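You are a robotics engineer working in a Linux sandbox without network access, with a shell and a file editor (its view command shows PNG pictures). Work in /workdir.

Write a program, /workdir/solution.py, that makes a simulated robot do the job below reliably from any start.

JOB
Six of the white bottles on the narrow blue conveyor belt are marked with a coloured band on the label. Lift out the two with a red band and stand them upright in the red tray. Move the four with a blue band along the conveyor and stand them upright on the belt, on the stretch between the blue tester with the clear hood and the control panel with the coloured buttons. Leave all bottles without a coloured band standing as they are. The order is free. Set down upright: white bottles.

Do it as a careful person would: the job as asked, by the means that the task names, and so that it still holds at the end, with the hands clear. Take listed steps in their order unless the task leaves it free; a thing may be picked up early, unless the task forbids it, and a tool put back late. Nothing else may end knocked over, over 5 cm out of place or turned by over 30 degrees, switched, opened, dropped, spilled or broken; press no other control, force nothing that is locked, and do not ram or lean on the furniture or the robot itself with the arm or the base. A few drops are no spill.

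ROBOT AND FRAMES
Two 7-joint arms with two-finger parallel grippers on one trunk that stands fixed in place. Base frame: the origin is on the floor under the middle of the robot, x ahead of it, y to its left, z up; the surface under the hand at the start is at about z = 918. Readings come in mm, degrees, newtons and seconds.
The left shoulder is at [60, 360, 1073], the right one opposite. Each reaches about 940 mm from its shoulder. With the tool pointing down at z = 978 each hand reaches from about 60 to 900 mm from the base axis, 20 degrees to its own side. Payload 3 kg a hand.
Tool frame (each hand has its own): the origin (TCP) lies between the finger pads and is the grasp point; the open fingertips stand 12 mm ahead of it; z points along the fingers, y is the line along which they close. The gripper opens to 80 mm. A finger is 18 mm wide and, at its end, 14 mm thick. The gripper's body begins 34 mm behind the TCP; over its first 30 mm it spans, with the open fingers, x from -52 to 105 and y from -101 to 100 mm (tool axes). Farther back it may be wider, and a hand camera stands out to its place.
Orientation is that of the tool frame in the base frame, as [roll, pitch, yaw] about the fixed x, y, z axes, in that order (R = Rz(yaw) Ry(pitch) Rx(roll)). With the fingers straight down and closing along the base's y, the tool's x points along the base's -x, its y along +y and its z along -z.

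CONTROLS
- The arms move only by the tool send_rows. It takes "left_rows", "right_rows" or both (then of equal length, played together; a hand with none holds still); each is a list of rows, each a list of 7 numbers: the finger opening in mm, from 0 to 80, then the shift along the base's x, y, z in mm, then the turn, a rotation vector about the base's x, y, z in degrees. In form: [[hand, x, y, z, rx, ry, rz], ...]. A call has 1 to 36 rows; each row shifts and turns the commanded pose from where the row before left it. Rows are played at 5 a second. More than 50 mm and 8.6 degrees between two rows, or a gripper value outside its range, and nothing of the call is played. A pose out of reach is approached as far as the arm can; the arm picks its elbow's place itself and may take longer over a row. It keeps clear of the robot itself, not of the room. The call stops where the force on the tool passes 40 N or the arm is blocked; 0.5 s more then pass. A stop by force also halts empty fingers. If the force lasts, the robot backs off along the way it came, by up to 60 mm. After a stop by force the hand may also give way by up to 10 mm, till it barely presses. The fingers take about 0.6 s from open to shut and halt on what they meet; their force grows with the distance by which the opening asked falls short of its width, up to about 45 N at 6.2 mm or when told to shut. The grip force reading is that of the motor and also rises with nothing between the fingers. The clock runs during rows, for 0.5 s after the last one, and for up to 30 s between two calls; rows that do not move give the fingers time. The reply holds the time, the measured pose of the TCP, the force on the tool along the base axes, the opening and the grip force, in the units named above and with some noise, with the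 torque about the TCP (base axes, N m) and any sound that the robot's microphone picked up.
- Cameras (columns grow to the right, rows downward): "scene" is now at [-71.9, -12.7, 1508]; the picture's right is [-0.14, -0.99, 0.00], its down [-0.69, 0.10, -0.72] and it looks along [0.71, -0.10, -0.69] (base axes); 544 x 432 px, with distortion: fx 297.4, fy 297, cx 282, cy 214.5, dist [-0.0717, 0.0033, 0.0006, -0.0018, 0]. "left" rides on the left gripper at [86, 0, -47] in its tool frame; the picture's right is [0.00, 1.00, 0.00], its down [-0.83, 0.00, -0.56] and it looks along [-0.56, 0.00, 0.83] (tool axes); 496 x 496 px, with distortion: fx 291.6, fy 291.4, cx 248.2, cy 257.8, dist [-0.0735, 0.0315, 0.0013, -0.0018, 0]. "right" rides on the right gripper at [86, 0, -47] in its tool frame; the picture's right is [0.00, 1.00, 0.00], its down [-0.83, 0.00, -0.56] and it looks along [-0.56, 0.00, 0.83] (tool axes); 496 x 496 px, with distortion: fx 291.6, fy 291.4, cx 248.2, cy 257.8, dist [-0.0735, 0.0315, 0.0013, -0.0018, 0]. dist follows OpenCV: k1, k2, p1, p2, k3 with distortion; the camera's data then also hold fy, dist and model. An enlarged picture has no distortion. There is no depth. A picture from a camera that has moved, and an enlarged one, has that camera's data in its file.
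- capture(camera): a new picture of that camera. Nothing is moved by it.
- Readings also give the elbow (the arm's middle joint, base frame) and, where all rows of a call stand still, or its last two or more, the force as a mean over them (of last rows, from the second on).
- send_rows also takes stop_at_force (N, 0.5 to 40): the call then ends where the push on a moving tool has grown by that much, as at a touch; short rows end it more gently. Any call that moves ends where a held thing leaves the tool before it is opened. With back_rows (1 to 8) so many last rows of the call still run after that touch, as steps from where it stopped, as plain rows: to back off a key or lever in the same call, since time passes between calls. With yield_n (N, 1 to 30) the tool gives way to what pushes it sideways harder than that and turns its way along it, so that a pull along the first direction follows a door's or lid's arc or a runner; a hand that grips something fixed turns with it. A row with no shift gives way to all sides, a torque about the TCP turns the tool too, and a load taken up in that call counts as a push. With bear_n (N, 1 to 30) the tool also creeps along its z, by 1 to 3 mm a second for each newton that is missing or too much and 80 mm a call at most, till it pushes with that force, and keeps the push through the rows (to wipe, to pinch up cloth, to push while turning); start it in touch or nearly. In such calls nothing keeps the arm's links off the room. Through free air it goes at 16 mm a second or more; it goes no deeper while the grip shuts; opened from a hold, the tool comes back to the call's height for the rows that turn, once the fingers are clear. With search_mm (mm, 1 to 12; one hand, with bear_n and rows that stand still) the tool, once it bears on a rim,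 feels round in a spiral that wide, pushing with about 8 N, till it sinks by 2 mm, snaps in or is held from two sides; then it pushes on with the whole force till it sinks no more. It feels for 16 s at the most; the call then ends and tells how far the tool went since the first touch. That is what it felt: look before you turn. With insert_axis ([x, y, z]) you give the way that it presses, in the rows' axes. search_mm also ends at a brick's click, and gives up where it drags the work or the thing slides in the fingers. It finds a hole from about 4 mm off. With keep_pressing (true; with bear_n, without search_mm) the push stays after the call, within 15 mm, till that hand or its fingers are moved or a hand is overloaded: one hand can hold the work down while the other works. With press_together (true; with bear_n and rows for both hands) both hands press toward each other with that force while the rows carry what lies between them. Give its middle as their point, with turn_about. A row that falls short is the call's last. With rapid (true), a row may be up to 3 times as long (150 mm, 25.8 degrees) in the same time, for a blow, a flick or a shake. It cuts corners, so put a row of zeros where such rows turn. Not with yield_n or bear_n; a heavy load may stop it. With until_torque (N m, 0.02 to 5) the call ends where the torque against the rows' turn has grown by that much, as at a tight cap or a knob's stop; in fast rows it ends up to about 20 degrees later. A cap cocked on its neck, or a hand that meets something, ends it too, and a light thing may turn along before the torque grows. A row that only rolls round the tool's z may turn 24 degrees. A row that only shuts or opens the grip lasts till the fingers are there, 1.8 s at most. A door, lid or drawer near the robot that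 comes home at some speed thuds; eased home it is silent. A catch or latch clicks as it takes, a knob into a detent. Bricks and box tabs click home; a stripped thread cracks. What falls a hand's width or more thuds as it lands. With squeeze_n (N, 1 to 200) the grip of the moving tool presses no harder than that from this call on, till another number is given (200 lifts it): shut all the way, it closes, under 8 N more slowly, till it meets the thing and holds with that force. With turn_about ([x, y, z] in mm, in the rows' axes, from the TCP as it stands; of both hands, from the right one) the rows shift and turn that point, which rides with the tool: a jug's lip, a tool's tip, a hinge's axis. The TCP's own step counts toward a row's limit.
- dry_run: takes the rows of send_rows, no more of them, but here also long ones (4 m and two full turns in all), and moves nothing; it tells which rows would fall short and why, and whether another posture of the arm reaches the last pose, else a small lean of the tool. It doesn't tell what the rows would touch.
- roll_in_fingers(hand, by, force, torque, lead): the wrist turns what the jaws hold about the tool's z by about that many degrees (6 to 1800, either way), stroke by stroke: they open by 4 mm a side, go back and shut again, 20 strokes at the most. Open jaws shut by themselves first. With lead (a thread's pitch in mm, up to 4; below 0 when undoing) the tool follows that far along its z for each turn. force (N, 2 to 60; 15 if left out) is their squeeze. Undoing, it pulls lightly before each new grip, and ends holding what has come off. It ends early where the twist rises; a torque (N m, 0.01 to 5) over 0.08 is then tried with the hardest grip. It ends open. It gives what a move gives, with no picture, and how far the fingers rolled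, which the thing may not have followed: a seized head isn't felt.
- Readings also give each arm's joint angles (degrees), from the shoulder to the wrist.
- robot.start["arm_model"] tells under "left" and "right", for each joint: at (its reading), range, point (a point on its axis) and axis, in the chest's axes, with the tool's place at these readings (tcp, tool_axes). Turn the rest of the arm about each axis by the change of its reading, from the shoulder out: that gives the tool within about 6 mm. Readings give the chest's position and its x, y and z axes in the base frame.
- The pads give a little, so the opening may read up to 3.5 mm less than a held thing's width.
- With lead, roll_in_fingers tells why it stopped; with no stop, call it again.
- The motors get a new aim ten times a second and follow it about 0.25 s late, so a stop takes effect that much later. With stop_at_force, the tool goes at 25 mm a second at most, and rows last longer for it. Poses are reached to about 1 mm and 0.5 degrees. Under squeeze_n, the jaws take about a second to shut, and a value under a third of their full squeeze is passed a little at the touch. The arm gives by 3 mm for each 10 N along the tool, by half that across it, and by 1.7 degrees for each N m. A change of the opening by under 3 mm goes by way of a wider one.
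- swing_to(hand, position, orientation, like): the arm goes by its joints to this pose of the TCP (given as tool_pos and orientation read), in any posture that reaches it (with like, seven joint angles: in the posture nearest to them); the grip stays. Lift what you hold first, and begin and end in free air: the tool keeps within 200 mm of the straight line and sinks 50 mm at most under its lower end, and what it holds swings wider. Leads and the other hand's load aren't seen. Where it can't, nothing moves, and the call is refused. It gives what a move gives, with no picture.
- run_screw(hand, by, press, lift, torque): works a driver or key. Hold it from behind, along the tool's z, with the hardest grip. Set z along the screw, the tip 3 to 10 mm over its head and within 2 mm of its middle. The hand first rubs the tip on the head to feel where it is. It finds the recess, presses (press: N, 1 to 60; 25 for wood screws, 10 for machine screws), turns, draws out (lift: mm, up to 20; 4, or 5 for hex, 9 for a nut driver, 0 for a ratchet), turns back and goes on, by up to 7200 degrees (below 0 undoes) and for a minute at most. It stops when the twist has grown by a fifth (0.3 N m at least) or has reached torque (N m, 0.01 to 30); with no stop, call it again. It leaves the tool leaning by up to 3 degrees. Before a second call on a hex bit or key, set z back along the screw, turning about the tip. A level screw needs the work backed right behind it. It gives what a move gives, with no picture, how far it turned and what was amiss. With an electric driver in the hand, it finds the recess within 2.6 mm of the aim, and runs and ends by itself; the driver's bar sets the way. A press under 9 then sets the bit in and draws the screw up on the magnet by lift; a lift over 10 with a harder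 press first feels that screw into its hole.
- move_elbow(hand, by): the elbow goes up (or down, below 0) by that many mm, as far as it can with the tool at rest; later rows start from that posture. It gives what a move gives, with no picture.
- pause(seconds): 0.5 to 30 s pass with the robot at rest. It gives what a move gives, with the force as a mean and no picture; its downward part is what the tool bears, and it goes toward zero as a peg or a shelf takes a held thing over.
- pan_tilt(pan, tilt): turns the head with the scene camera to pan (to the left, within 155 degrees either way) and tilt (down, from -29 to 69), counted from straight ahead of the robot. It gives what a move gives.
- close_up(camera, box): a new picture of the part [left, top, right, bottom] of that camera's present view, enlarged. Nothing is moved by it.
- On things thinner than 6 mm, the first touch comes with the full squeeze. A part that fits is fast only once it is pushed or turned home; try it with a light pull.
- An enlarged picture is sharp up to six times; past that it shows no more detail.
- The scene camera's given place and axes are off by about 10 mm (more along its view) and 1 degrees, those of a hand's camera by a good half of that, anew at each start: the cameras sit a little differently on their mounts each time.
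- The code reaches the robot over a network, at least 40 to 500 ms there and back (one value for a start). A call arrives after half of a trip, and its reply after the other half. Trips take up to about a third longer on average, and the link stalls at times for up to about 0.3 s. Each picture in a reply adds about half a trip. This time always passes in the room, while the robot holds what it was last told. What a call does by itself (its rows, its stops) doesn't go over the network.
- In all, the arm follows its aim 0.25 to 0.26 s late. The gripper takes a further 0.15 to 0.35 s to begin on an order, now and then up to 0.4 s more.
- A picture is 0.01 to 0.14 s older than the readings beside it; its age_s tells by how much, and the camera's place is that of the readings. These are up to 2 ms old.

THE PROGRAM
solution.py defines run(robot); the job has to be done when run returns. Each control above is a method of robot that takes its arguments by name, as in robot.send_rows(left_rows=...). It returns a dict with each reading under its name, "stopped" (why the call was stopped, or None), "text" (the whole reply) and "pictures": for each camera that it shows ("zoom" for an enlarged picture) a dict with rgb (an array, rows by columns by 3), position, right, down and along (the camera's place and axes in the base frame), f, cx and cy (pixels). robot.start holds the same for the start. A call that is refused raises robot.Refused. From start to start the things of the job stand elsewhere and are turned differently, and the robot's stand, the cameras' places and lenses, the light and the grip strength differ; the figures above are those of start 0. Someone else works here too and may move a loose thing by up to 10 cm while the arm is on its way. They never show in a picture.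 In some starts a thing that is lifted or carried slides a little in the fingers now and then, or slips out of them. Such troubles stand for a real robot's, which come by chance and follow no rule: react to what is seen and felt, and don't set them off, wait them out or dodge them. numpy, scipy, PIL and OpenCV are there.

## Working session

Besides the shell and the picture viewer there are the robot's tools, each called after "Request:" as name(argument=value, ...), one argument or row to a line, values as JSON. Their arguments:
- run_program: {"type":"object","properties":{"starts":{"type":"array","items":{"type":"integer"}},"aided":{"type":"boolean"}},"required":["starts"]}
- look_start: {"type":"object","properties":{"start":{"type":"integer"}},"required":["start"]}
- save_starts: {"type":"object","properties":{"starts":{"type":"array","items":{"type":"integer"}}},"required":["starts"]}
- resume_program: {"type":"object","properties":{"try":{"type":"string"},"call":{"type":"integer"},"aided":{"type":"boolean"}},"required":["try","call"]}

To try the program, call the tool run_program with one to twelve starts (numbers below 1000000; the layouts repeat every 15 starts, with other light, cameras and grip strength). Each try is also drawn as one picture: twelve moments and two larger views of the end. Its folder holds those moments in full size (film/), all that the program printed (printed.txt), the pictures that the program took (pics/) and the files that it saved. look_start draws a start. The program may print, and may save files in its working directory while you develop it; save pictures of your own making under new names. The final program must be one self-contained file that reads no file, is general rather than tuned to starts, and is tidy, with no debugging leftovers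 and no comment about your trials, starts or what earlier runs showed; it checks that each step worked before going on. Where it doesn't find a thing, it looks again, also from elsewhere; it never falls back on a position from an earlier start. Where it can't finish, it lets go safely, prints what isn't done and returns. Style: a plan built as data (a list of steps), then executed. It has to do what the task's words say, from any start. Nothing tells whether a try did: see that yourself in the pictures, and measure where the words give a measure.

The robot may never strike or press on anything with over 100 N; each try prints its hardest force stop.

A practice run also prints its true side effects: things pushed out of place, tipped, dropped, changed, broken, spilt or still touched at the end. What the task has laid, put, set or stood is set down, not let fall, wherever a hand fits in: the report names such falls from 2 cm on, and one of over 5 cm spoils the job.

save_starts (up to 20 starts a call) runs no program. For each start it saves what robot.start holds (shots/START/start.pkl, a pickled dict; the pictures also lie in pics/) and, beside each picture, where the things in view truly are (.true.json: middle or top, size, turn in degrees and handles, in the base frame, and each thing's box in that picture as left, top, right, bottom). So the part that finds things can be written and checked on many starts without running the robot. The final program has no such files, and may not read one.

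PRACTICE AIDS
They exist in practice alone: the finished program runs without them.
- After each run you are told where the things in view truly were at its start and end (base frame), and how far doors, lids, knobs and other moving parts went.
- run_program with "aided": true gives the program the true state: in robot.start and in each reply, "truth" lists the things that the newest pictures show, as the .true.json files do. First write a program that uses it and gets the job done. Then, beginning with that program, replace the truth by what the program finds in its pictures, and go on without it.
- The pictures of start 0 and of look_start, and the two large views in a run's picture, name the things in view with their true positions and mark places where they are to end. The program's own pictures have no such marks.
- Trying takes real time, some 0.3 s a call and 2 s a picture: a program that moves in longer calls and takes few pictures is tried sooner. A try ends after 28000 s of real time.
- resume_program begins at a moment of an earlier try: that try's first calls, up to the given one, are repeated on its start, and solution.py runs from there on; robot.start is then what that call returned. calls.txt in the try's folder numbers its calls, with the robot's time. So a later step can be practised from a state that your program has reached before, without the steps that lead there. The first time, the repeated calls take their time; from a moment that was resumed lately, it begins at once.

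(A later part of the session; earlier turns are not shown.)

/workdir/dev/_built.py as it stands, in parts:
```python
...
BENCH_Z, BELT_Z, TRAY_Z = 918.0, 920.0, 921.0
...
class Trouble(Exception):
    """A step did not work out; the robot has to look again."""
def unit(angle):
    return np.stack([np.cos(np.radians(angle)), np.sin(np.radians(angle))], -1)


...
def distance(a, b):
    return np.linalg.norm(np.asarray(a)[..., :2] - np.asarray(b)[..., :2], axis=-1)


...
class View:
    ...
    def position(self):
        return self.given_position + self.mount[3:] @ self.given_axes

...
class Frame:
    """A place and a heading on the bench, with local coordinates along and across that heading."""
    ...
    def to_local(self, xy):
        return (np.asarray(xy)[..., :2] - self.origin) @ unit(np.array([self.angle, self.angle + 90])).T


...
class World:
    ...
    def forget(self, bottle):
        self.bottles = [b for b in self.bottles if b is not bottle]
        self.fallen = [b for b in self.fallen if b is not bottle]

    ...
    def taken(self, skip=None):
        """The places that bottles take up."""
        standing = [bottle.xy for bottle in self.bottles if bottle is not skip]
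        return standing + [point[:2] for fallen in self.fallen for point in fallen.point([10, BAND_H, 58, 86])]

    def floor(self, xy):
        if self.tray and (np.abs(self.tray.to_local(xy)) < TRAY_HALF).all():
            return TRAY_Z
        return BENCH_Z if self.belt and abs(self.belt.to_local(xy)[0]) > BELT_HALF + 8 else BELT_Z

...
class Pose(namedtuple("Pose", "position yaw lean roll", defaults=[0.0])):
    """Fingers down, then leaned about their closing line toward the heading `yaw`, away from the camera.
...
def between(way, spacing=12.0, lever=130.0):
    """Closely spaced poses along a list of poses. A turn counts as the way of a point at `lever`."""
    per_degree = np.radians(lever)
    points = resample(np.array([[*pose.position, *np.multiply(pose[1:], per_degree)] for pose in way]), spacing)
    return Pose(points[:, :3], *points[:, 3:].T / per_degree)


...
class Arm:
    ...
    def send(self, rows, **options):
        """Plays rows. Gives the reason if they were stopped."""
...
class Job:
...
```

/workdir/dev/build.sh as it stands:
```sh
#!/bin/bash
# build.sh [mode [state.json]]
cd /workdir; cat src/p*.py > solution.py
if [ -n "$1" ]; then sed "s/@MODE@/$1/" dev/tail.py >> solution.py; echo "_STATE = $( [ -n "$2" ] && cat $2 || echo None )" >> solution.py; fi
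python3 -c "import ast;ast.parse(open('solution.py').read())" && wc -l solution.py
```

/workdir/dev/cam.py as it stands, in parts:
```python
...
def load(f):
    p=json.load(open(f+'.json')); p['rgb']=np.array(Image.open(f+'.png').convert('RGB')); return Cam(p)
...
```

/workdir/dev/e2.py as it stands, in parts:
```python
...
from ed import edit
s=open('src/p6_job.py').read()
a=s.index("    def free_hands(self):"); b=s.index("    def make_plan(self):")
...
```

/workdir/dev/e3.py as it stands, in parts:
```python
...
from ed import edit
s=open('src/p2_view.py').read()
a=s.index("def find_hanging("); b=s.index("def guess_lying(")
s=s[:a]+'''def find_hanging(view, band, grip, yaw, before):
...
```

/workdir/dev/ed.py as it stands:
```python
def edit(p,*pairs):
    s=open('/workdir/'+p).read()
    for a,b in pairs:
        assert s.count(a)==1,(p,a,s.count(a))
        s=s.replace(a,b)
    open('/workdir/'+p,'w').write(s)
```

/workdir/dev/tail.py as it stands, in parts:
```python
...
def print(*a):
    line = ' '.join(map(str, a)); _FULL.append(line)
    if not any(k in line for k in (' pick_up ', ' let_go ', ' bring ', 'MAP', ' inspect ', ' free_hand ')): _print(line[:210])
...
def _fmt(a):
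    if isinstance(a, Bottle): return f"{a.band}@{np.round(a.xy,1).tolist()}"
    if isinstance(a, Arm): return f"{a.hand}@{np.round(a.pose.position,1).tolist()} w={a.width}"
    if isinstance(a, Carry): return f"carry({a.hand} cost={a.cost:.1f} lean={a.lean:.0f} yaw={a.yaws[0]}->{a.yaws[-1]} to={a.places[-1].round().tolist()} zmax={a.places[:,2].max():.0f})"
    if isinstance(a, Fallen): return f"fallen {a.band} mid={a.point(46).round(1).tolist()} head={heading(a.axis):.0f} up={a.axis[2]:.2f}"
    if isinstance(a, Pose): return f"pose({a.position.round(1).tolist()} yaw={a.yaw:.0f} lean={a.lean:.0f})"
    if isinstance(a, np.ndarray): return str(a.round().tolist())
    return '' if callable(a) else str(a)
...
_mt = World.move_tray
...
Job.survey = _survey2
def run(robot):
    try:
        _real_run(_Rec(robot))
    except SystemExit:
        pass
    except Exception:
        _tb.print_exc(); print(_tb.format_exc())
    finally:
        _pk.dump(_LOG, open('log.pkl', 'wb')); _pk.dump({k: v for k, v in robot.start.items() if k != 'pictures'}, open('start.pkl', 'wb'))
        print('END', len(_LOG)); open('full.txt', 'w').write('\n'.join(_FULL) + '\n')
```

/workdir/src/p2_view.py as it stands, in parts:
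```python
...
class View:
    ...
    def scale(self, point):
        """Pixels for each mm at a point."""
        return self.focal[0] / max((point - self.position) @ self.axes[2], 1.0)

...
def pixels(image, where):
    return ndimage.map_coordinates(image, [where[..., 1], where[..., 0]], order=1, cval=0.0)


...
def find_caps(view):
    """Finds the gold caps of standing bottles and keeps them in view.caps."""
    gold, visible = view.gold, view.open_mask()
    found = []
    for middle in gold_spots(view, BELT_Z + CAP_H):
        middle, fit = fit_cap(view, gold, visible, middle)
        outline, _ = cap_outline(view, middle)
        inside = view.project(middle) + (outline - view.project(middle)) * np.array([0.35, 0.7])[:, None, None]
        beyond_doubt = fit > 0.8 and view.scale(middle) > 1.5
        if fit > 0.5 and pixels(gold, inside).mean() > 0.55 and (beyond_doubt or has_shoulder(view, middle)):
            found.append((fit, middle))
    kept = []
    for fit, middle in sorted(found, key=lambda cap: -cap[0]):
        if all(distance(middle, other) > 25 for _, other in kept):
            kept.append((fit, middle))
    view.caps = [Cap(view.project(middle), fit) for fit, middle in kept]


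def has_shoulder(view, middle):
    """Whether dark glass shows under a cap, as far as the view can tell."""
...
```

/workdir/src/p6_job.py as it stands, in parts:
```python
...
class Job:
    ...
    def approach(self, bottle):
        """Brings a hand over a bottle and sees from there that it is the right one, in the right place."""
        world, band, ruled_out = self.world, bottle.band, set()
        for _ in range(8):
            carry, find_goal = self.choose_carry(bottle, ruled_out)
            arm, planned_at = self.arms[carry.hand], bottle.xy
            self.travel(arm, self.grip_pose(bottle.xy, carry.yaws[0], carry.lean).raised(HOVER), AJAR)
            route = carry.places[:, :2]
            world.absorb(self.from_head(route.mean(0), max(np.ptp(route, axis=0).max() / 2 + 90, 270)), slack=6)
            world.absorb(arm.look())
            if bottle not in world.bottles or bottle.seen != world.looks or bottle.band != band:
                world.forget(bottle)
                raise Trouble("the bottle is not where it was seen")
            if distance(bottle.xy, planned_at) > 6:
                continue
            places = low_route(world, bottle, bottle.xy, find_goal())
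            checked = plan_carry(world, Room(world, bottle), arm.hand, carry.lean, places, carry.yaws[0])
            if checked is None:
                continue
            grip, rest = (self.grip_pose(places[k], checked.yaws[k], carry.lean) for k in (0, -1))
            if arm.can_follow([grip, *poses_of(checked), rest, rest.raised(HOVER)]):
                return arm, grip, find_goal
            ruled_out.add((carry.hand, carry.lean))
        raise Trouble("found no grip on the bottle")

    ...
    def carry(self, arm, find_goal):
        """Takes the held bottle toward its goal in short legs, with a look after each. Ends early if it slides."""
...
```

```bash
cd /workdir; cat > dev/e4.py <<'E'
import sys; sys.path.insert(0,'dev')
from ed import edit
edit('src/p2_view.py',
("""        beyond_doubt = fit > 0.8 and view.scale(middle) > 1.5
        if fit > 0.5 and pixels(gold, inside).mean() > 0.55 and (beyond_doubt or has_shoulder(view, middle)):
""","""        close = view.scale(middle) > 1.5
        filled = pixels(gold, inside).mean() > (0.3 if close else 0.5)
        if fit > 0.5 and filled and (close and fit > 0.8 or has_shoulder(view, middle)):
"""))
edit('src/p6_job.py',
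("""            if bottle not in world.bottles or bottle.seen != world.looks or bottle.band != band:
                world.forget(bottle)
                raise Trouble("the bottle is not where it was seen")
            if distance(bottle.xy, planned_at) > 6:
                continue
""","""            unseen = bottle.seen != world.looks
            if bottle not in world.bottles or bottle.band != band or unseen and ruled_out:
                world.forget(bottle)
                raise Trouble("the bottle is not where it was seen")
            if unseen:
                ruled_out.add((carry.hand, carry.lean))
            if unseen or distance(bottle.xy, planned_at) > 6:
                continue
"""))
E
python3 dev/e4.py; cat > dev/t22.py <<'E'
# things that moved while no hand held them
import sys; sys.path.insert(0,'dev')
from lib import *
for d in sys.argv[1:]:
    log=pickle.load(open(d+'/log.pkl','rb')); known={}; last=None
    for n,(name,a,r) in enumerate(log,1):
        if 'left_tool_pos' in r: last=r
        if not r.get('pictures') or 'truth' not in r: continue
        cur={}
        for t in r['truth']: cur.setdefault(t['name'],[]).append(np.array(t.get('centre',t.get('top'))))
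        for nm in ('sample bottle','reject bottle','red reject tray'):
            if nm=='red reject tray': cur[nm]=cur.get(nm,[])[:1]
            for p in cur.get(nm,[]):
                old=known.get(nm)
                near=min(np.linalg.norm(p[:2]-np.array(last[h+'_tool_pos'])[:2]) for h in('left','right'))
                if old is not None and len(old) and min(np.linalg.norm(p[:2]-q[:2]) for q in old)>1.9 and (near>25 or 'tray' in nm): print(d[5:],n,nm,p,'was',min(old,key=lambda q:np.linalg.norm(p[:2]-q[:2])),'hand',round(near))
            known.setdefault(nm,[]); known[nm]=known[nm]+cur.get(nm,[])
E
python3 dev/t22.py runs/01[4567]_* | head -60
```

```text
014_start47 120 sample bottle [ 695. -273.  968.] was [ 679. -292.  980.] hand 29
014_start47 148 sample bottle [ 559. -118.  935.] was [618. -81. 964.] hand 61
014_start47 166 sample bottle [ 532. -110.  964.] was [ 559. -118.  935.] hand 36
014_start51 201 sample bottle [696.  13. 935.] was [652.  31. 981.] hand 85
014_start51 224 sample bottle [440.  12. 935.] was [650.  29. 982.] hand 35
014_start51 247 sample bottle [442.  10. 964.] was [440.  12. 935.] hand 38
014_start52 106 sample bottle [ 805. -253.  936.] was [ 756. -251.  969.] hand 36
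014_start52 278 sample bottle [ 833. -268.  935.] was [ 805. -253.  936.] hand 64
015_start52 46 sample bottle [672. -70. 935.] was [775.  -5. 966.] hand 51
015_start52 67 sample bottle [352.  78. 935.] was [672. -70. 935.] hand 38
016_start57 182 sample bottle [ 797. -245.  995.] was [ 771. -241.  980.] hand 33
016_start57 194 sample bottle [ 692. -239.  935.] was [ 730. -262.  976.] hand 57
```

```bash
cd /workdir; cat > dev/e5.py <<'E'
import sys; sys.path.insert(0,'dev')
from ed import edit
edit('dev/tail.py',("def run(robot):\n    try:",'''_RNG = [None]; _DROPS = [0]
if 'drop' in _MODE:
    _haul = Job.haul
    def _haul2(s, arm, way, speed):
        over = s.world.floor(way[-1].position) == TRAY_Z or s.world.floor(arm.pose.position) == TRAY_Z
        if speed == 60 and _DROPS[0] < 2 and _RNG[0].random() < (0.3 if over else 0.1):
            _DROPS[0] += 1; k = int(_RNG[0].integers(2, max(len(way) - 3, 3)))
            print(f"  #{len(_LOG)} TEST DROP", _fmt(arm.load), way[k].position.round())
            _haul(s, arm, way[:k], speed)
            fine = between([arm.pose, *way[k:k + 8]], 12.0)
            rows = arm.rows(Pose(*(v[1:] for v in fine)))
            for r in rows: r[0] = 33.0
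            arm.send(rows); arm.opening = 33.0
            s.last_place = arm.pose.position[:2]
            raise Trouble('test drop')
        return _haul(s, arm, way, speed)
    Job.haul = _haul2
if 'shift' in _MODE:
    _appr = Job.approach; _N = [0]
    def _appr2(s, bottle):
        w, rng = s.world, _RNG[0]
        if rng.random() < 0.3 and _N[0] < 4:
            _N[0] += 1; d = unit(rng.uniform(0, 360)) * rng.uniform(25, 100)
            if bottle.band == 'red' and rng.random() < 0.7:
                print(f"  #{len(_LOG)} TEST TRAY", d.round()); _mt(w, Frame(w.tray.origin + d, w.tray.angle + rng.uniform(-15, 15)))
            else:
                for _ in range(50):
                    if distance(w.taken(bottle), bottle.xy + d).min() > 42 and -150 < w.belt.to_local(bottle.xy + d)[0] < 30 and w.floor(bottle.xy + d) != TRAY_Z: break
                    d = unit(rng.uniform(0, 360)) * rng.uniform(25, 100)
                print(f"  #{len(_LOG)} TEST BOTTLE", _fmt(bottle), d.round()); bottle.xy = bottle.xy + d
        return _appr(s, bottle)
    Job.approach = _appr2
def run(robot):
    _RNG[0] = np.random.default_rng(int(abs(sum(robot.start['left_tool_pos']) + 7 * sum(robot.start['right_tool_pos'])) * 10))
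    try:'''))
E
python3 dev/e5.py; dev/build.sh drop
```

```text
1721 solution.py
```

Request:
run_program(
  starts=[73,74,75,76,77,78,79,80],
  aided=true,
)

```text
start 73: the program ran to its end; ended at 459 s after 267 calls; force stops 0; side effects: none; picture: runs/018_start73/film.png
truly, at the start (base frame, mm): reject bottle middle [770.0, 228.0, 966.0], turned 90.0 degrees; red reject tray top [362.0, 76.0, 921.0], turned 159.0 degrees; reject bottle middle [764.0, -6.0, 966.0], turned 131.0 degrees; sample bottle middle [700.0, 37.0, 964.0], turned -80.0 degrees; belt's infeed stretch top [770.0, -280.0, 920.0], turned 0.0 degrees; sample bottle middle [781.0, 68.0, 966.0], turned -110.0 degrees; sample bottle middle [770.0, 183.0, 966.0], turned 180.0 degrees; sample bottle middle [770.0, 318.0, 966.0], turned 0.0 degrees; gold cap middle [546.0, 371.0, 1011.0], turned -89.0 degrees; gold cap middle [604.0, 368.0, 1011.0], turned -96.0 degrees; gold cap middle [665.0, 368.0, 1011.0], turned -113.0 degrees; gold cap middle [547.0, 451.0, 1011.0], turned -103.0 degrees; gold cap middle [605.0, 452.0, 1011.0], turned -70.0 degrees; white bottle middle [546.0, 371.0, 968.0], turned -89.0 degrees; white bottle middle [604.0, 368.0, 968.0], turned -96.0 degrees; gold cap middle [666.0, 450.0, 1011.0], turned -90.0 degrees
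truly, at the end (base frame, mm): reject bottle middle [399.0, 59.0, 968.0], turned 83.0 degrees; red reject tray top [362.0, 76.0, 921.0], turned 159.0 degrees; reject bottle middle [320.0, 90.0, 968.0], turned 131.0 degrees; sample bottle middle [766.0, -380.0, 966.0], turned -83.0 degrees; belt's infeed stretch top [770.0, -280.0, 920.0], turned 0.0 degrees; sample bottle middle [767.0, -314.0, 966.0], turned 175.0 degrees; sample bottle middle [769.0, -243.0, 966.0], turned 179.0 degrees; sample bottle middle [768.0, -172.0, 966.0], turned 30.0 degrees; gold cap middle [546.0, 528.0, 1011.0], turned -87.0 degrees; gold cap middle [547.0, 451.0, 1011.0], turned -103.0 degrees; start button middle [557.0, -515.0, 982.0], slid to -0.0 (shut 0.0, open 4.0); stop button middle [557.0, -580.0, 982.0], slid to -0.0 (shut 0.0, open 4.0); white bottle middle [546.0, 528.0, 968.0], turned -87.0 degrees; gold cap middle [604.0, 532.0, 1011.0], turned -112.0 degrees; gold cap middle [546.0, 371.0, 1011.0], turned -89.0 degrees; jog button middle [557.0, -645.0, 982.0], slid to -0.0 (shut 0.0, open 4.0)
truly, parts that move: test button slides from 0 (shut) to 4 (open) mm: -0 at the start, -0 to -0 on the way, -0 at the end; start button slides from 0 (shut) to 4 (open) mm: -0 at the start, -0 to -0 on the way, -0 at the end; stop button slides from 0 (shut) to 4 (open) mm: -0 at the start, -0 to -0 on the way, -0 at the end; jog button slides from 0 (shut) to 4 (open) mm: -0 at the start, -0 to -0 on the way, -0 at the end; speed dial turns from 0 (shut) to 90 (open) degrees: 45 at the start, 45 to 45 on the way, 45 at the end; stop gate turns from 0 (shut) to 90 (open) degrees: 0 at the start, 0 to 0 on the way, 0 at the end; direction switch turns from 0 (shut) to 90 (open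) degrees: 0 at the start, 0 to 0 on the way, 0 at the end; inspection lamp switch turns from 0 (shut) to 90 (open) degrees: 0 at the start, 0 to 0 on the way, 0 at the end
  #133 TEST DROP blue@[675.4, 177.9] [ 636.  154. 1019.]
bring: test drop
  #137 t=240.5 search blue
  #152 TEST DROP blue@[646.9, 62.0] [ 676.   -3. 1019.]
bring: test drop
  #156 t=274.4 search blue
END 267

start 74: the program ran to its end; ended at 470 s after 280 calls; force stops 0; side effects: none; picture: runs/018_start74/film.png
truly, at the start (base frame, mm): reject bottle middle [770.0, 228.0, 966.0], turned 90.0 degrees; red reject tray top [396.0, -17.0, 921.0], turned -29.0 degrees; reject bottle middle [770.0, 48.0, 966.0], turned 0.0 degrees; sample bottle middle [712.0, -22.0, 964.0], turned 126.0 degrees; belt's infeed stretch top [770.0, -280.0, 920.0], turned 0.0 degrees; sample bottle middle [770.0, 93.0, 966.0], turned -90.0 degrees; sample bottle middle [770.0, 183.0, 966.0], turned 180.0 degrees; sample bottle middle [770.0, 318.0, 966.0], turned 0.0 degrees; gold cap middle [604.0, 368.0, 1011.0], turned -96.0 degrees; gold cap middle [546.0, 371.0, 1011.0], turned -89.0 degrees; gold cap middle [665.0, 368.0, 1011.0], turned -113.0 degrees; gold cap middle [605.0, 452.0, 1011.0], turned -70.0 degrees; white bottle middle [604.0, 368.0, 968.0], turned -96.0 degrees; gold cap middle [547.0, 451.0, 1011.0], turned -103.0 degrees; white bottle middle [546.0, 371.0, 968.0], turned -89.0 degrees; gold cap middle [666.0, 450.0, 1011.0], turned -90.0 degrees
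truly, at the end (base frame, mm): reject bottle middle [433.0, -36.0, 968.0], turned 90.0 degrees; red reject tray top [396.0, -17.0, 921.0], turned -29.0 degrees; reject bottle middle [361.0, 5.0, 968.0], turned -2.0 degrees; sample bottle middle [768.0, -386.0, 966.0], turned 126.0 degrees; belt's infeed stretch top [770.0, -280.0, 920.0], turned 0.0 degrees; sample bottle middle [768.0, -313.0, 966.0], turned -98.0 degrees; sample bottle middle [766.0, -240.0, 966.0], turned 173.0 degrees; sample bottle middle [768.0, -167.0, 966.0], turned 3.0 degrees; gold cap middle [546.0, 528.0, 1011.0], turned -87.0 degrees; gold cap middle [547.0, 451.0, 1011.0], turned -103.0 degrees; start button middle [557.0, -515.0, 982.0], slid to -0.0 (shut 0.0, open 4.0); stop button middle [557.0, -580.0, 982.0], slid to -0.0 (shut 0.0, open 4.0); white bottle middle [546.0, 528.0, 968.0], turned -87.0 degrees; gold cap middle [604.0, 532.0, 1011.0], turned -112.0 degrees; gold cap middle [546.0, 371.0, 1011.0], turned -89.0 degrees; jog button middle [557.0, -645.0, 982.0], slid to -0.0 (shut 0.0, open 4.0)
truly, parts that move: start button slides from 0 (shut) to 4 (open) mm: -0 at the start, -0 to -0 on the way, -0 at the end; stop button slides from 0 (shut) to 4 (open) mm: -0 at the start, -0 to -0 on the way, -0 at the end; jog button slides from 0 (shut) to 4 (open) mm: -0 at the start, -0 to -0 on the way, -0 at the end; test button slides from 0 (shut) to 4 (open) mm: -0 at the start, -0 to -0 on the way, -0 at the end; speed dial turns from 0 (shut) to 90 (open) degrees: 45 at the start, 45 to 45 on the way, 45 at the end; stop gate turns from 0 (shut) to 90 (open) degrees: 0 at the start, 0 to 0 on the way, 0 at the end; direction switch turns from 0 (shut) to 90 (open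) degrees: 0 at the start, 0 to 0 on the way, 0 at the end; tester hood turns from 0 (shut) to 95 (open) degrees: -0 at the start, -0 to -0 on the way, -0 at the end
  #70 TEST DROP red@[710.2, -34.4] [ 695.  -38. 1019.]
bring: test drop
  #74 t=132.1 search red
  #237 TEST DROP blue@[682.1, 257.0] [ 637.  215. 1019.]
bring: test drop
  #241 t=400.9 search blue
END 280

start 75: the program ran to its end; ended at 690 s after 406 calls; force stops 0; side effects: none; picture: runs/018_start75/film.png
truly, at the start (base frame, mm): reject bottle middle [720.0, 178.0, 966.0], turned 90.0 degrees; red reject tray top [249.0, -150.0, 921.0], turned -96.0 degrees; reject bottle middle [714.0, -106.0, 966.0], turned 177.0 degrees; sample bottle middle [723.0, -27.0, 966.0], turned 120.0 degrees; belt's infeed stretch top [720.0, -330.0, 920.0], turned 0.0 degrees; sample bottle middle [720.0, 43.0, 966.0], turned -90.0 degrees; sample bottle middle [720.0, 133.0, 966.0], turned 180.0 degrees; sample bottle middle [720.0, 268.0, 966.0], turned 0.0 degrees; gold cap middle [554.0, 318.0, 1011.0], turned -96.0 degrees; gold cap middle [496.0, 321.0, 1011.0], turned -89.0 degrees; gold cap middle [615.0, 318.0, 1011.0], turned -113.0 degrees; gold cap middle [555.0, 402.0, 1011.0], turned -70.0 degrees; gold cap middle [497.0, 401.0, 1011.0], turned -103.0 degrees; gold cap middle [616.0, 400.0, 1011.0], turned -90.0 degrees; white bottle middle [554.0, 318.0, 968.0], turned -96.0 degrees; white bottle middle [496.0, 321.0, 968.0], turned -89.0 degrees
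truly, at the end (base frame, mm): reject bottle middle [253.0, -108.0, 968.0], turned 149.0 degrees; red reject tray top [249.0, -150.0, 921.0], turned -96.0 degrees; reject bottle middle [243.0, -192.0, 968.0], turned -175.0 degrees; sample bottle middle [720.0, -434.0, 966.0], turned 120.0 degrees; belt's infeed stretch top [720.0, -330.0, 920.0], turned 0.0 degrees; sample bottle middle [721.0, -363.0, 966.0], turned -114.0 degrees; sample bottle middle [722.0, -292.0, 966.0], turned 180.0 degrees; sample bottle middle [720.0, -221.0, 966.0], turned 30.0 degrees; gold cap middle [496.0, 478.0, 1011.0], turned -87.0 degrees; start button middle [507.0, -565.0, 982.0], slid to -0.0 (shut 0.0, open 4.0); gold cap middle [497.0, 401.0, 1011.0], turned -103.0 degrees; stop button middle [507.0, -630.0, 982.0], slid to -0.0 (shut 0.0, open 4.0); gold cap middle [554.0, 482.0, 1011.0], turned -112.0 degrees; white bottle middle [496.0, 478.0, 968.0], turned -87.0 degrees; gold cap middle [555.0, 402.0, 1011.0], turned -70.0 degrees; jog button middle [507.0, -695.0, 982.0], slid to -0.0 (shut 0.0, open 4.0)
truly, parts that move: start button slides from 0 (shut) to 4 (open) mm: -0 at the start, -0 to -0 on the way, -0 at the end; stop button slides from 0 (shut) to 4 (open) mm: -0 at the start, -0 to -0 on the way, -0 at the end; jog button slides from 0 (shut) to 4 (open) mm: -0 at the start, -0 to -0 on the way, -0 at the end; test button slides from 0 (shut) to 4 (open) mm: -0 at the start, -0 to -0 on the way, -0 at the end; speed dial turns from 0 (shut) to 90 (open) degrees: 45 at the start, 45 to 45 on the way, 45 at the end; stop gate turns from 0 (shut) to 90 (open) degrees: 0 at the start, 0 to 0 on the way, 0 at the end; direction switch turns from 0 (shut) to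 90 (open) degrees: 0 at the start, 0 to 0 on the way, 0 at the end; tester hood turns from 0 (shut) to 95 (open) degrees: -0 at the start, -0 to -0 on the way, -0 at the end
      #39 left hand would fall short: row 22 (row 22: the arm would meet the other arm; short by 19.0 mm and 0.0 degrees; another posture of the arm reaches the last pose)
  #60 TEST DROP red@[349.7, -190.6] [ 319. -188. 1054.]
      #62 heard: thud
bring: test drop
  #64 t=119.3 search red
  #68 t=130.8 find_fallen red [382.0, -199.0, 936.0]
  #74 t=145.0 stand_up fallen red mid=[379.6, -198.5, 935.5] head=-9 up=0.00
      #102 HANG slide/off/tilt [10.5, 6.5, 0.5, -1.2, -1.7] shares [0.93, 0.67, 0.96, 0.92, 0.5] at [374.0, -185.0, 1040.0]
  #102 t=198.6 hold_upright left@[373.9, -185.1, 1040.0] w=26.9 [242.0, -191.0]
      #106 HANG slide/off/tilt [10.5, 6.0, 0.5, 0.1, 0.5] shares [0.93, 0.66, 0.96, 0.91, 0.5] at [392.0, -180.0, 1029.0]
  #119 TEST DROP red@[398.8, -179.3] [ 369. -187. 1049.]
bring: test drop
  #123 t=233.2 search red
      #188 HANG slide/off/tilt [13.0, 1.5, -0.0, -2.2, -3.0] shares [0.87, 0.75, 0.95, 0.94, 0.58] at [685.0, -132.0, 1021.0]
  #188 t=335.9 hold_upright right@[685.2, -132.1, 1020.8] w=27.3 [720.0, -363.0]
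      #192 HANG slide/off/tilt [11.5, 0.0, -0.0, -0.3, 0.3] shares [0.92, 0.67, 0.97, 0.96, 0.6] at [619.0, -130.0, 1032.0]
      #276 stop: stopped in row 11 (left hand): the held thing left the tool; the commanded pose is now the measured one | [625.3, 155.1, 1018.5] w=0.0 F=[0.4, -0.4, 0.5]
bring: left arm stopped in row 11 (left hand): the held thing left the tool; the commanded pose is now the measured one
  #278 t=480.1 search red
  #280 t=483.4 find_fallen red [607.0, 157.0, 936.0]
  #284 t=489.2 stand_up fallen red mid=[608.9, 156.4, 935.5] head=180 up=0.00
  #297 t=516.1 search red
  #299 t=519.8 find_fallen red [550.0, 111.0, 936.0]
  #303 t=525.7 stand_up fallen red mid=[550.8, 113.3, 935.5] head=-117 up=0.00
END 406

start 76: the program ran to its end; ended at 616 s after 363 calls; force stops 0; side effects: none; picture: runs/018_start76/film.png
truly, at the start (base frame, mm): reject bottle middle [770.0, 228.0, 966.0], turned 90.0 degrees; red reject tray top [305.0, -207.0, 921.0], turned -107.0 degrees; reject bottle middle [770.0, 48.0, 966.0], turned 0.0 degrees; sample bottle middle [762.0, -19.0, 966.0], turned -100.0 degrees; belt's infeed stretch top [770.0, -280.0, 920.0], turned 0.0 degrees; sample bottle middle [770.0, 93.0, 966.0], turned -90.0 degrees; sample bottle middle [770.0, 183.0, 966.0], turned 180.0 degrees; sample bottle middle [770.0, 318.0, 966.0], turned 0.0 degrees; gold cap middle [546.0, 371.0, 1011.0], turned -89.0 degrees; gold cap middle [604.0, 368.0, 1011.0], turned -96.0 degrees; gold cap middle [547.0, 451.0, 1011.0], turned -103.0 degrees; gold cap middle [665.0, 368.0, 1011.0], turned -113.0 degrees; gold cap middle [605.0, 452.0, 1011.0], turned -70.0 degrees; white bottle middle [546.0, 371.0, 968.0], turned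 -89.0 degrees; white bottle middle [604.0, 368.0, 968.0], turned -96.0 degrees; gold cap middle [666.0, 450.0, 1011.0], turned -90.0 degrees
truly, at the end (base frame, mm): reject bottle middle [317.0, -168.0, 968.0], turned 90.0 degrees; red reject tray top [305.0, -207.0, 921.0], turned -107.0 degrees; reject bottle middle [293.0, -249.0, 968.0], turned 0.0 degrees; sample bottle middle [774.0, -386.0, 966.0], turned -138.0 degrees; belt's infeed stretch top [770.0, -280.0, 920.0], turned 0.0 degrees; sample bottle middle [770.0, -315.0, 966.0], turned -114.0 degrees; sample bottle middle [770.0, -241.0, 966.0], turned -179.0 degrees; sample bottle middle [772.0, -169.0, 966.0], turned 40.0 degrees; gold cap middle [546.0, 528.0, 1011.0], turned -87.0 degrees; gold cap middle [547.0, 451.0, 1011.0], turned -103.0 degrees; start button middle [557.0, -515.0, 982.0], slid to -0.0 (shut 0.0, open 4.0); stop button middle [557.0, -580.0, 982.0], slid to -0.0 (shut 0.0, open 4.0); white bottle middle [546.0, 528.0, 968.0], turned -87.0 degrees; gold cap middle [546.0, 371.0, 1011.0], turned -89.0 degrees; gold cap middle [604.0, 532.0, 1011.0], turned -112.0 degrees; jog button middle [557.0, -645.0, 982.0], slid to -0.0 (shut 0.0, open 4.0)
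truly, parts that move: start button slides from 0 (shut) to 4 (open) mm: -0 at the start, -0 to -0 on the way, -0 at the end; stop button slides from 0 (shut) to 4 (open) mm: -0 at the start, -0 to -0 on the way, -0 at the end; jog button slides from 0 (shut) to 4 (open) mm: -0 at the start, -0 to -0 on the way, -0 at the end; test button slides from 0 (shut) to 4 (open) mm: -0 at the start, -0 to -0 on the way, -0 at the end; tester hood turns from 0 (shut) to 95 (open) degrees: -0 at the start, -0 to -0 on the way, -0 at the end; speed dial turns from 0 (shut) to 90 (open) degrees: 45 at the start, 45 to 45 on the way, 45 at the end; stop gate turns from 0 (shut) to 90 (open) degrees: 0 at the start, 0 to 0 on the way, 0 at the end; direction switch turns from 0 (shut) to 90 (open) degrees: 0 at the start, 0 to 0 on the way, 0 at the end
  #47 TEST DROP blue@[734.8, -257.6] [ 735. -281. 1021.]
bring: test drop
  #51 t=96.9 search blue
search: a bottle with a blue band is missing
  #78 t=151.9 search blue
      #106 HANG slide/off/tilt [13.5, -2.5, 0.5, 0.2, -5.9] shares [0.79, 0.65, 0.89, 0.87, 0.5] at [769.0, -386.0, 1022.0]
  #106 t=209.0 hold_upright right@[769.1, -386.3, 1021.8] w=27.5 [770.0, -386.0]
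      #110 HANG slide/off/tilt [13.5, -2.5, -1.0, -0.5, 0.0] shares [0.82, 0.64, 0.9, 0.92, 0.49] at [773.0, -385.0, 1033.0]
  #178 TEST DROP blue@[648.3, -49.8] [ 659.  -78. 1019.]
bring: test drop
  #182 t=328.9 search blue
      #306 HANG slide/off/tilt [13.0, -0.5, -0.0, -7.2, -2.1] shares [0.96, 0.41, 0.93, 0.91, 0.61] at [683.0, 250.0, 1020.0]
  #306 t=526.6 hold_upright left@[683.1, 250.4, 1020.2] w=27.4 [670.0, 20.0]
      #310 HANG slide/off/tilt [12.3, -1.1, 0.0, 1.1, 0.5] shares [0.96, 0.37, 0.9, 0.96, 0.64] at [673.0, 229.0, 1032.0]
END 363

start 77: the program ran to its end; ended at 490 s after 304 calls; force stops 0; side effects: none; picture: runs/018_start77/film.png
truly, at the start (base frame, mm): reject bottle middle [720.0, 178.0, 966.0], turned 90.0 degrees; red reject tray top [474.0, -369.0, 921.0], turned -152.0 degrees; reject bottle middle [720.0, -2.0, 966.0], turned 0.0 degrees; sample bottle middle [714.0, -66.0, 966.0], turned 7.0 degrees; belt's infeed stretch top [720.0, -330.0, 920.0], turned 0.0 degrees; sample bottle middle [720.0, 43.0, 966.0], turned -90.0 degrees; sample bottle middle [720.0, 133.0, 966.0], turned 180.0 degrees; sample bottle middle [720.0, 268.0, 966.0], turned 0.0 degrees; gold cap middle [496.0, 321.0, 1011.0], turned -89.0 degrees; gold cap middle [554.0, 318.0, 1011.0], turned -96.0 degrees; gold cap middle [615.0, 318.0, 1011.0], turned -113.0 degrees; white bottle middle [496.0, 321.0, 968.0], turned -89.0 degrees; white bottle middle [554.0, 318.0, 968.0], turned -96.0 degrees; gold cap middle [497.0, 401.0, 1011.0], turned -103.0 degrees; gold cap middle [555.0, 402.0, 1011.0], turned -70.0 degrees; white bottle middle [615.0, 318.0, 968.0], turned -113.0 degrees
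truly, at the end (base frame, mm): reject bottle middle [513.0, -351.0, 968.0], turned 91.0 degrees; red reject tray top [474.0, -369.0, 921.0], turned -152.0 degrees; reject bottle middle [438.0, -390.0, 968.0], turned 15.0 degrees; sample bottle middle [719.0, -439.0, 966.0], turned 7.0 degrees; belt's infeed stretch top [720.0, -330.0, 920.0], turned 0.0 degrees; sample bottle middle [720.0, -366.0, 966.0], turned -120.0 degrees; sample bottle middle [720.0, -292.0, 966.0], turned -172.0 degrees; sample bottle middle [721.0, -217.0, 966.0], turned 37.0 degrees; gold cap middle [496.0, 478.0, 1011.0], turned -87.0 degrees; gold cap middle [438.0, -390.0, 1011.0], turned 15.0 degrees; gold cap middle [497.0, 401.0, 1011.0], turned -103.0 degrees; start button middle [507.0, -565.0, 982.0], slid to -0.0 (shut 0.0, open 4.0); gold cap middle [554.0, 482.0, 1011.0], turned -112.0 degrees; white bottle middle [496.0, 478.0, 968.0], turned -87.0 degrees; stop button middle [507.0, -630.0, 982.0], slid to -0.0 (shut 0.0, open 4.0); gold cap middle [555.0, 402.0, 1011.0], turned -70.0 degrees
truly, parts that move: start button slides from 0 (shut) to 4 (open) mm: -0 at the start, -0 to -0 on the way, -0 at the end; stop button slides from 0 (shut) to 4 (open) mm: -0 at the start, -0 to -0 on the way, -0 at the end; jog button slides from 0 (shut) to 4 (open) mm: -0 at the start, -0 to -0 on the way, -0 at the end; test button slides from 0 (shut) to 4 (open) mm: -0 at the start, -0 to -0 on the way, -0 at the end; speed dial turns from 0 (shut) to 90 (open) degrees: 45 at the start, 45 to 45 on the way, 45 at the end; stop gate turns from 0 (shut) to 90 (open) degrees: 0 at the start, 0 to 0 on the way, 0 at the end; direction switch turns from 0 (shut) to 90 (open) degrees: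 0 at the start, 0 to 0 on the way, 0 at the end; tester hood turns from 0 (shut) to 95 (open) degrees: -0 at the start, -0 to -0 on the way, -0 at the end
  #73 TEST DROP red@[625.7, -212.6] [ 604. -272. 1041.]
bring: test drop
  #77 t=144.2 search red
  #90 TEST DROP red@[602.5, -276.0] [ 592. -287. 1054.]
bring: test drop
  #94 t=175.7 search red
END 304

start 78: the program ran to its end; ended at 529 s after 319 calls; force stops 0; side effects: sample bottle tipped; sample bottle was dropped, not set down; sample bottle was let fall 7 cm into its place; picture: runs/018_start78/film.png
truly, at the start (base frame, mm): reject bottle middle [770.0, 228.0, 966.0], turned 90.0 degrees; red reject tray top [369.0, 6.0, 921.0], turned 87.0 degrees; reject bottle middle [699.0, 42.0, 964.0], turned -180.0 degrees; sample bottle middle [723.0, -30.0, 964.0], turned 179.0 degrees; belt's infeed stretch top [770.0, -280.0, 920.0], turned 0.0 degrees; sample bottle middle [783.0, 75.0, 966.0], turned -2.0 degrees; sample bottle middle [770.0, 183.0, 966.0], turned 180.0 degrees; sample bottle middle [770.0, 318.0, 966.0], turned 0.0 degrees; gold cap middle [546.0, 371.0, 1011.0], turned -89.0 degrees; gold cap middle [604.0, 368.0, 1011.0], turned -96.0 degrees; white bottle middle [546.0, 371.0, 968.0], turned -89.0 degrees; gold cap middle [547.0, 451.0, 1011.0], turned -103.0 degrees; white bottle middle [604.0, 368.0, 968.0], turned -96.0 degrees; gold cap middle [665.0, 368.0, 1011.0], turned -113.0 degrees; gold cap middle [605.0, 452.0, 1011.0], turned -70.0 degrees; white bottle middle [547.0, 451.0, 968.0], turned -103.0 degrees
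truly, at the end (base frame, mm): reject bottle middle [368.0, -38.0, 968.0], turned 90.0 degrees; red reject tray top [369.0, 6.0, 921.0], turned 87.0 degrees; reject bottle middle [376.0, 47.0, 968.0], turned 180.0 degrees; sample bottle middle [769.0, -384.0, 966.0], turned 179.0 degrees; belt's infeed stretch top [770.0, -280.0, 920.0], turned 0.0 degrees; sample bottle middle [776.0, -327.0, 937.0], turned -43.0 degrees; sample bottle middle [770.0, -242.0, 966.0], turned -164.0 degrees; sample bottle middle [770.0, -170.0, 966.0], turned 40.0 degrees; gold cap middle [546.0, 528.0, 1011.0], turned -87.0 degrees; gold cap middle [547.0, 451.0, 1011.0], turned -103.0 degrees; start button middle [557.0, -515.0, 982.0], slid to -0.0 (shut 0.0, open 4.0); stop button middle [557.0, -580.0, 982.0], slid to -0.0 (shut 0.0, open 4.0); white bottle middle [546.0, 528.0, 968.0], turned -87.0 degrees; gold cap middle [604.0, 532.0, 1011.0], turned -112.0 degrees; gold cap middle [546.0, 371.0, 1011.0], turned -89.0 degrees; jog button middle [557.0, -645.0, 982.0], slid to -0.0 (shut 0.0, open 4.0)
truly, parts that move: start button slides from 0 (shut) to 4 (open) mm: -0 at the start, -0 to -0 on the way, -0 at the end; stop button slides from 0 (shut) to 4 (open) mm: -0 at the start, -0 to -0 on the way, -0 at the end; jog button slides from 0 (shut) to 4 (open) mm: -0 at the start, -0 to -0 on the way, -0 at the end; test button slides from 0 (shut) to 4 (open) mm: -0 at the start, -0 to -0 on the way, -0 at the end; speed dial turns from 0 (shut) to 90 (open) degrees: 45 at the start, 45 to 45 on the way, 45 at the end; stop gate turns from 0 (shut) to 90 (open) degrees: 0 at the start, 0 to 0 on the way, 0 at the end; direction switch turns from 0 (shut) to 90 (open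) degrees: 0 at the start, 0 to 0 on the way, 0 at the end; tester hood turns from 0 (shut) to 95 (open) degrees: -0 at the start, -0 to -0 on the way, -0 at the end
  #68 TEST DROP red@[698.5, 41.6] [ 636.   40. 1019.]
bring: test drop
  #72 t=125.3 search red
bring: the bottle does not stand where it was set
  #143 t=235.7 search blue
  #147 t=245.3 find_fallen blue [775.0, -329.0, 938.0]
  #151 t=251.4 stand_up fallen blue mid=[776.3, -327.2, 937.5] head=-133 up=0.00
stand_up: no room to grip the lying bottle
  #218 TEST DROP red@[558.6, 31.8] [ 519.  -26. 1019.]
bring: test drop
  #222 t=364.8 search red
      #286 HANG slide/off/tilt [13.5, -3.5, -0.5, 3.0, -2.6] shares [0.94, 0.61, 0.94, 0.95, 0.58] at [720.0, -66.0, 1021.0]
  #286 t=473.3 hold_upright right@[719.7, -65.6, 1021.0] w=27.2 [770.0, -170.0]
      #290 HANG slide/off/tilt [14.0, -2.5, -0.0, -0.3, 0.5] shares [0.94, 0.59, 0.96, 0.94, 0.58] at [674.0, -60.0, 1031.0]
  #314 t=514.5 stand_up fallen blue mid=[776.3, -327.2, 937.5] head=-133 up=0.00
stand_up: no room to grip the lying bottle
  #314 t=514.5 stand_up fallen blue mid=[776.3, -327.2, 937.5] head=-133 up=0.00
stand_up: no room to grip the lying bottle
not done: 3 of 4 bottles with a blue band were set in place, and that is not confirmed
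END 319

start 79: the program ran to its end; ended at 487 s after 298 calls; force stops 0; side effects: none; picture: runs/018_start79/film.png
truly, at the start (base frame, mm): reject bottle middle [770.0, 228.0, 966.0], turned 90.0 degrees; red reject tray top [320.0, 17.0, 921.0], turned 154.0 degrees; reject bottle middle [779.0, 34.0, 966.0], turned -38.0 degrees; sample bottle middle [772.0, -47.0, 966.0], turned 138.0 degrees; belt's infeed stretch top [770.0, -280.0, 920.0], turned 0.0 degrees; sample bottle middle [770.0, 93.0, 966.0], turned -90.0 degrees; sample bottle middle [770.0, 183.0, 966.0], turned 180.0 degrees; sample bottle middle [770.0, 318.0, 966.0], turned 0.0 degrees; gold cap middle [546.0, 371.0, 1011.0], turned -89.0 degrees; gold cap middle [604.0, 368.0, 1011.0], turned -96.0 degrees; white bottle middle [546.0, 371.0, 968.0], turned -89.0 degrees; gold cap middle [547.0, 451.0, 1011.0], turned -103.0 degrees; gold cap middle [665.0, 368.0, 1011.0], turned -113.0 degrees; white bottle middle [604.0, 368.0, 968.0], turned -96.0 degrees; gold cap middle [605.0, 452.0, 1011.0], turned -70.0 degrees; white bottle middle [547.0, 451.0, 968.0], turned -103.0 degrees
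truly, at the end (base frame, mm): reject bottle middle [353.0, -1.0, 968.0], turned 90.0 degrees; reject bottle middle [277.0, 33.0, 968.0], turned -24.0 degrees; sample bottle middle [770.0, -386.0, 966.0], turned 129.0 degrees; belt's infeed stretch top [770.0, -280.0, 920.0], turned 0.0 degrees; sample bottle middle [769.0, -315.0, 966.0], turned -97.0 degrees; sample bottle middle [769.0, -242.0, 966.0], turned -172.0 degrees; sample bottle middle [770.0, -168.0, 966.0], turned 45.0 degrees; gold cap middle [546.0, 528.0, 1011.0], turned -87.0 degrees; gold cap middle [547.0, 451.0, 1011.0], turned -103.0 degrees; start button middle [557.0, -515.0, 982.0], slid to -0.0 (shut 0.0, open 4.0); stop button middle [557.0, -580.0, 982.0], slid to -0.0 (shut 0.0, open 4.0); white bottle middle [546.0, 528.0, 968.0], turned -87.0 degrees; gold cap middle [604.0, 532.0, 1011.0], turned -112.0 degrees; gold cap middle [546.0, 371.0, 1011.0], turned -89.0 degrees; jog button middle [557.0, -645.0, 982.0], slid to -0.0 (shut 0.0, open 4.0); white bottle middle [547.0, 451.0, 968.0], turned -103.0 degrees
truly, parts that move: start button slides from 0 (shut) to 4 (open) mm: -0 at the start, -0 to -0 on the way, -0 at the end; stop button slides from 0 (shut) to 4 (open) mm: -0 at the start, -0 to -0 on the way, -0 at the end; jog button slides from 0 (shut) to 4 (open) mm: -0 at the start, -0 to -0 on the way, -0 at the end; test button slides from 0 (shut) to 4 (open) mm: -0 at the start, -0 to -0 on the way, -0 at the end; tester hood turns from 0 (shut) to 95 (open) degrees: -0 at the start, -0 to -0 on the way, -0 at the end; speed dial turns from 0 (shut) to 90 (open) degrees: 45 at the start, 45 to 45 on the way, 45 at the end; stop gate turns from 0 (shut) to 90 (open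) degrees: 0 at the start, 0 to 0 on the way, 0 at the end; direction switch turns from 0 (shut) to 90 (open) degrees: 0 at the start, 0 to 0 on the way, 0 at the end
  #51 TEST DROP blue@[735.6, -321.1] [ 752. -372. 1021.]
bring: test drop
  #55 t=102.4 search blue
  #92 TEST DROP red@[501.3, -41.1] [ 454.  -36. 1052.]
bring: test drop
  #96 t=163.9 search red
      #112 HANG slide/off/tilt [6.4, 4.0, 1.0, 2.2, 0.5] shares [0.78, 0.84, 0.93, 0.89, 0.62] at [278.0, 34.0, 1023.0]
      #171 HANG slide/off/tilt [6.0, 3.5, 2.5, 2.0, 1.8] shares [0.93, 0.64, 0.96, 0.86, 0.58] at [675.0, 179.0, 1020.0]
END 298

start 80: the program ran to its end; ended at 738 s after 388 calls; force stops 0; side effects: none; picture: runs/018_start80/film.png
truly, at the start (base frame, mm): reject bottle middle [770.0, 128.0, 966.0], turned 90.0 degrees; red reject tray top [392.0, -265.0, 921.0], turned 38.0 degrees; reject bottle middle [777.0, -77.0, 966.0], turned -21.0 degrees; sample bottle middle [771.0, -156.0, 966.0], turned -147.0 degrees; belt's infeed stretch top [770.0, -380.0, 920.0], turned 0.0 degrees; sample bottle middle [770.0, -7.0, 966.0], turned -90.0 degrees; sample bottle middle [770.0, 83.0, 966.0], turned 180.0 degrees; sample bottle middle [770.0, 218.0, 966.0], turned 0.0 degrees; gold cap middle [604.0, 268.0, 1011.0], turned -96.0 degrees; gold cap middle [546.0, 271.0, 1011.0], turned -89.0 degrees; gold cap middle [665.0, 268.0, 1011.0], turned -113.0 degrees; white bottle middle [604.0, 268.0, 968.0], turned -96.0 degrees; white bottle middle [546.0, 271.0, 968.0], turned -89.0 degrees; gold cap middle [547.0, 351.0, 1011.0], turned -103.0 degrees; gold cap middle [605.0, 352.0, 1011.0], turned -70.0 degrees; white bottle middle [665.0, 268.0, 968.0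], turned -113.0 degrees
truly, at the end (base frame, mm): reject bottle middle [421.0, -237.0, 968.0], turned 90.0 degrees; red reject tray top [392.0, -265.0, 921.0], turned 38.0 degrees; reject bottle middle [353.0, -285.0, 968.0], turned 76.0 degrees; sample bottle middle [769.0, -487.0, 966.0], turned -137.0 degrees; belt's infeed stretch top [770.0, -380.0, 920.0], turned 0.0 degrees; sample bottle middle [771.0, -413.0, 966.0], turned -112.0 degrees; sample bottle middle [770.0, -344.0, 966.0], turned 40.0 degrees; sample bottle middle [770.0, -269.0, 966.0], turned 46.0 degrees; gold cap middle [546.0, 428.0, 1011.0], turned -87.0 degrees; gold cap middle [353.0, -285.0, 1011.0], turned 76.0 degrees; start button middle [557.0, -615.0, 982.0], slid to -0.0 (shut 0.0, open 4.0); white bottle middle [546.0, 428.0, 968.0], turned -87.0 degrees; gold cap middle [547.0, 351.0, 1011.0], turned -103.0 degrees; stop button middle [557.0, -680.0, 982.0], slid to -0.0 (shut 0.0, open 4.0); gold cap middle [604.0, 432.0, 1011.0], turned -112.0 degrees; gold cap middle [421.0, -237.0, 1011.0], turned 90.0 degrees
truly, parts that move: start button slides from 0 (shut) to 4 (open) mm: -0 at the start, -0 to -0 on the way, -0 at the end; stop button slides from 0 (shut) to 4 (open) mm: -0 at the start, -0 to -0 on the way, -0 at the end; jog button slides from 0 (shut) to 4 (open) mm: -0 at the start, -0 to -0 on the way, -0 at the end; test button slides from 0 (shut) to 4 (open) mm: -0 at the start, -0 to -0 on the way, -0 at the end; speed dial turns from 0 (shut) to 90 (open) degrees: 45 at the start, 45 to 45 on the way, 45 at the end; stop gate turns from 0 (shut) to 90 (open) degrees: 0 at the start, 0 to 0 on the way, 0 at the end; direction switch turns from 0 (shut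) to 90 (open) degrees: 0 at the start, 0 to 0 on the way, 0 at the end; tester hood turns from 0 (shut) to 95 (open) degrees: -0 at the start, -0 to -0 on the way, -0 at the end
  #49 TEST DROP blue@[730.5, -367.2] [ 730. -383. 1019.]
bring: test drop
  #53 t=105.9 search blue
  #60 t=119.8 find_fallen blue [758.0, 668.0, 938.0]
search: a bottle with a blue band is missing
  #86 t=182.6 search blue
  #94 t=203.5 find_fallen blue [756.0, 124.0, 938.0]
  #119 TEST DROP blue@[721.6, -396.8] [ 730. -433. 1021.]
bring: test drop
  #123 t=273.4 search blue
bring: the bottle does not stand where it was set
  #242 t=471.9 search blue
  #244 t=474.9 find_fallen blue [681.0, -389.0, 936.0]
  #248 t=482.1 stand_up fallen blue mid=[683.0, -388.8, 935.5] head=-178 up=0.00
  #260 t=507.9 search blue
  #262 t=511.7 find_fallen blue [619.0, -330.0, 936.0]
  #266 t=518.7 stand_up fallen blue mid=[619.5, -332.3, 935.5] head=93 up=0.00
END 388
```

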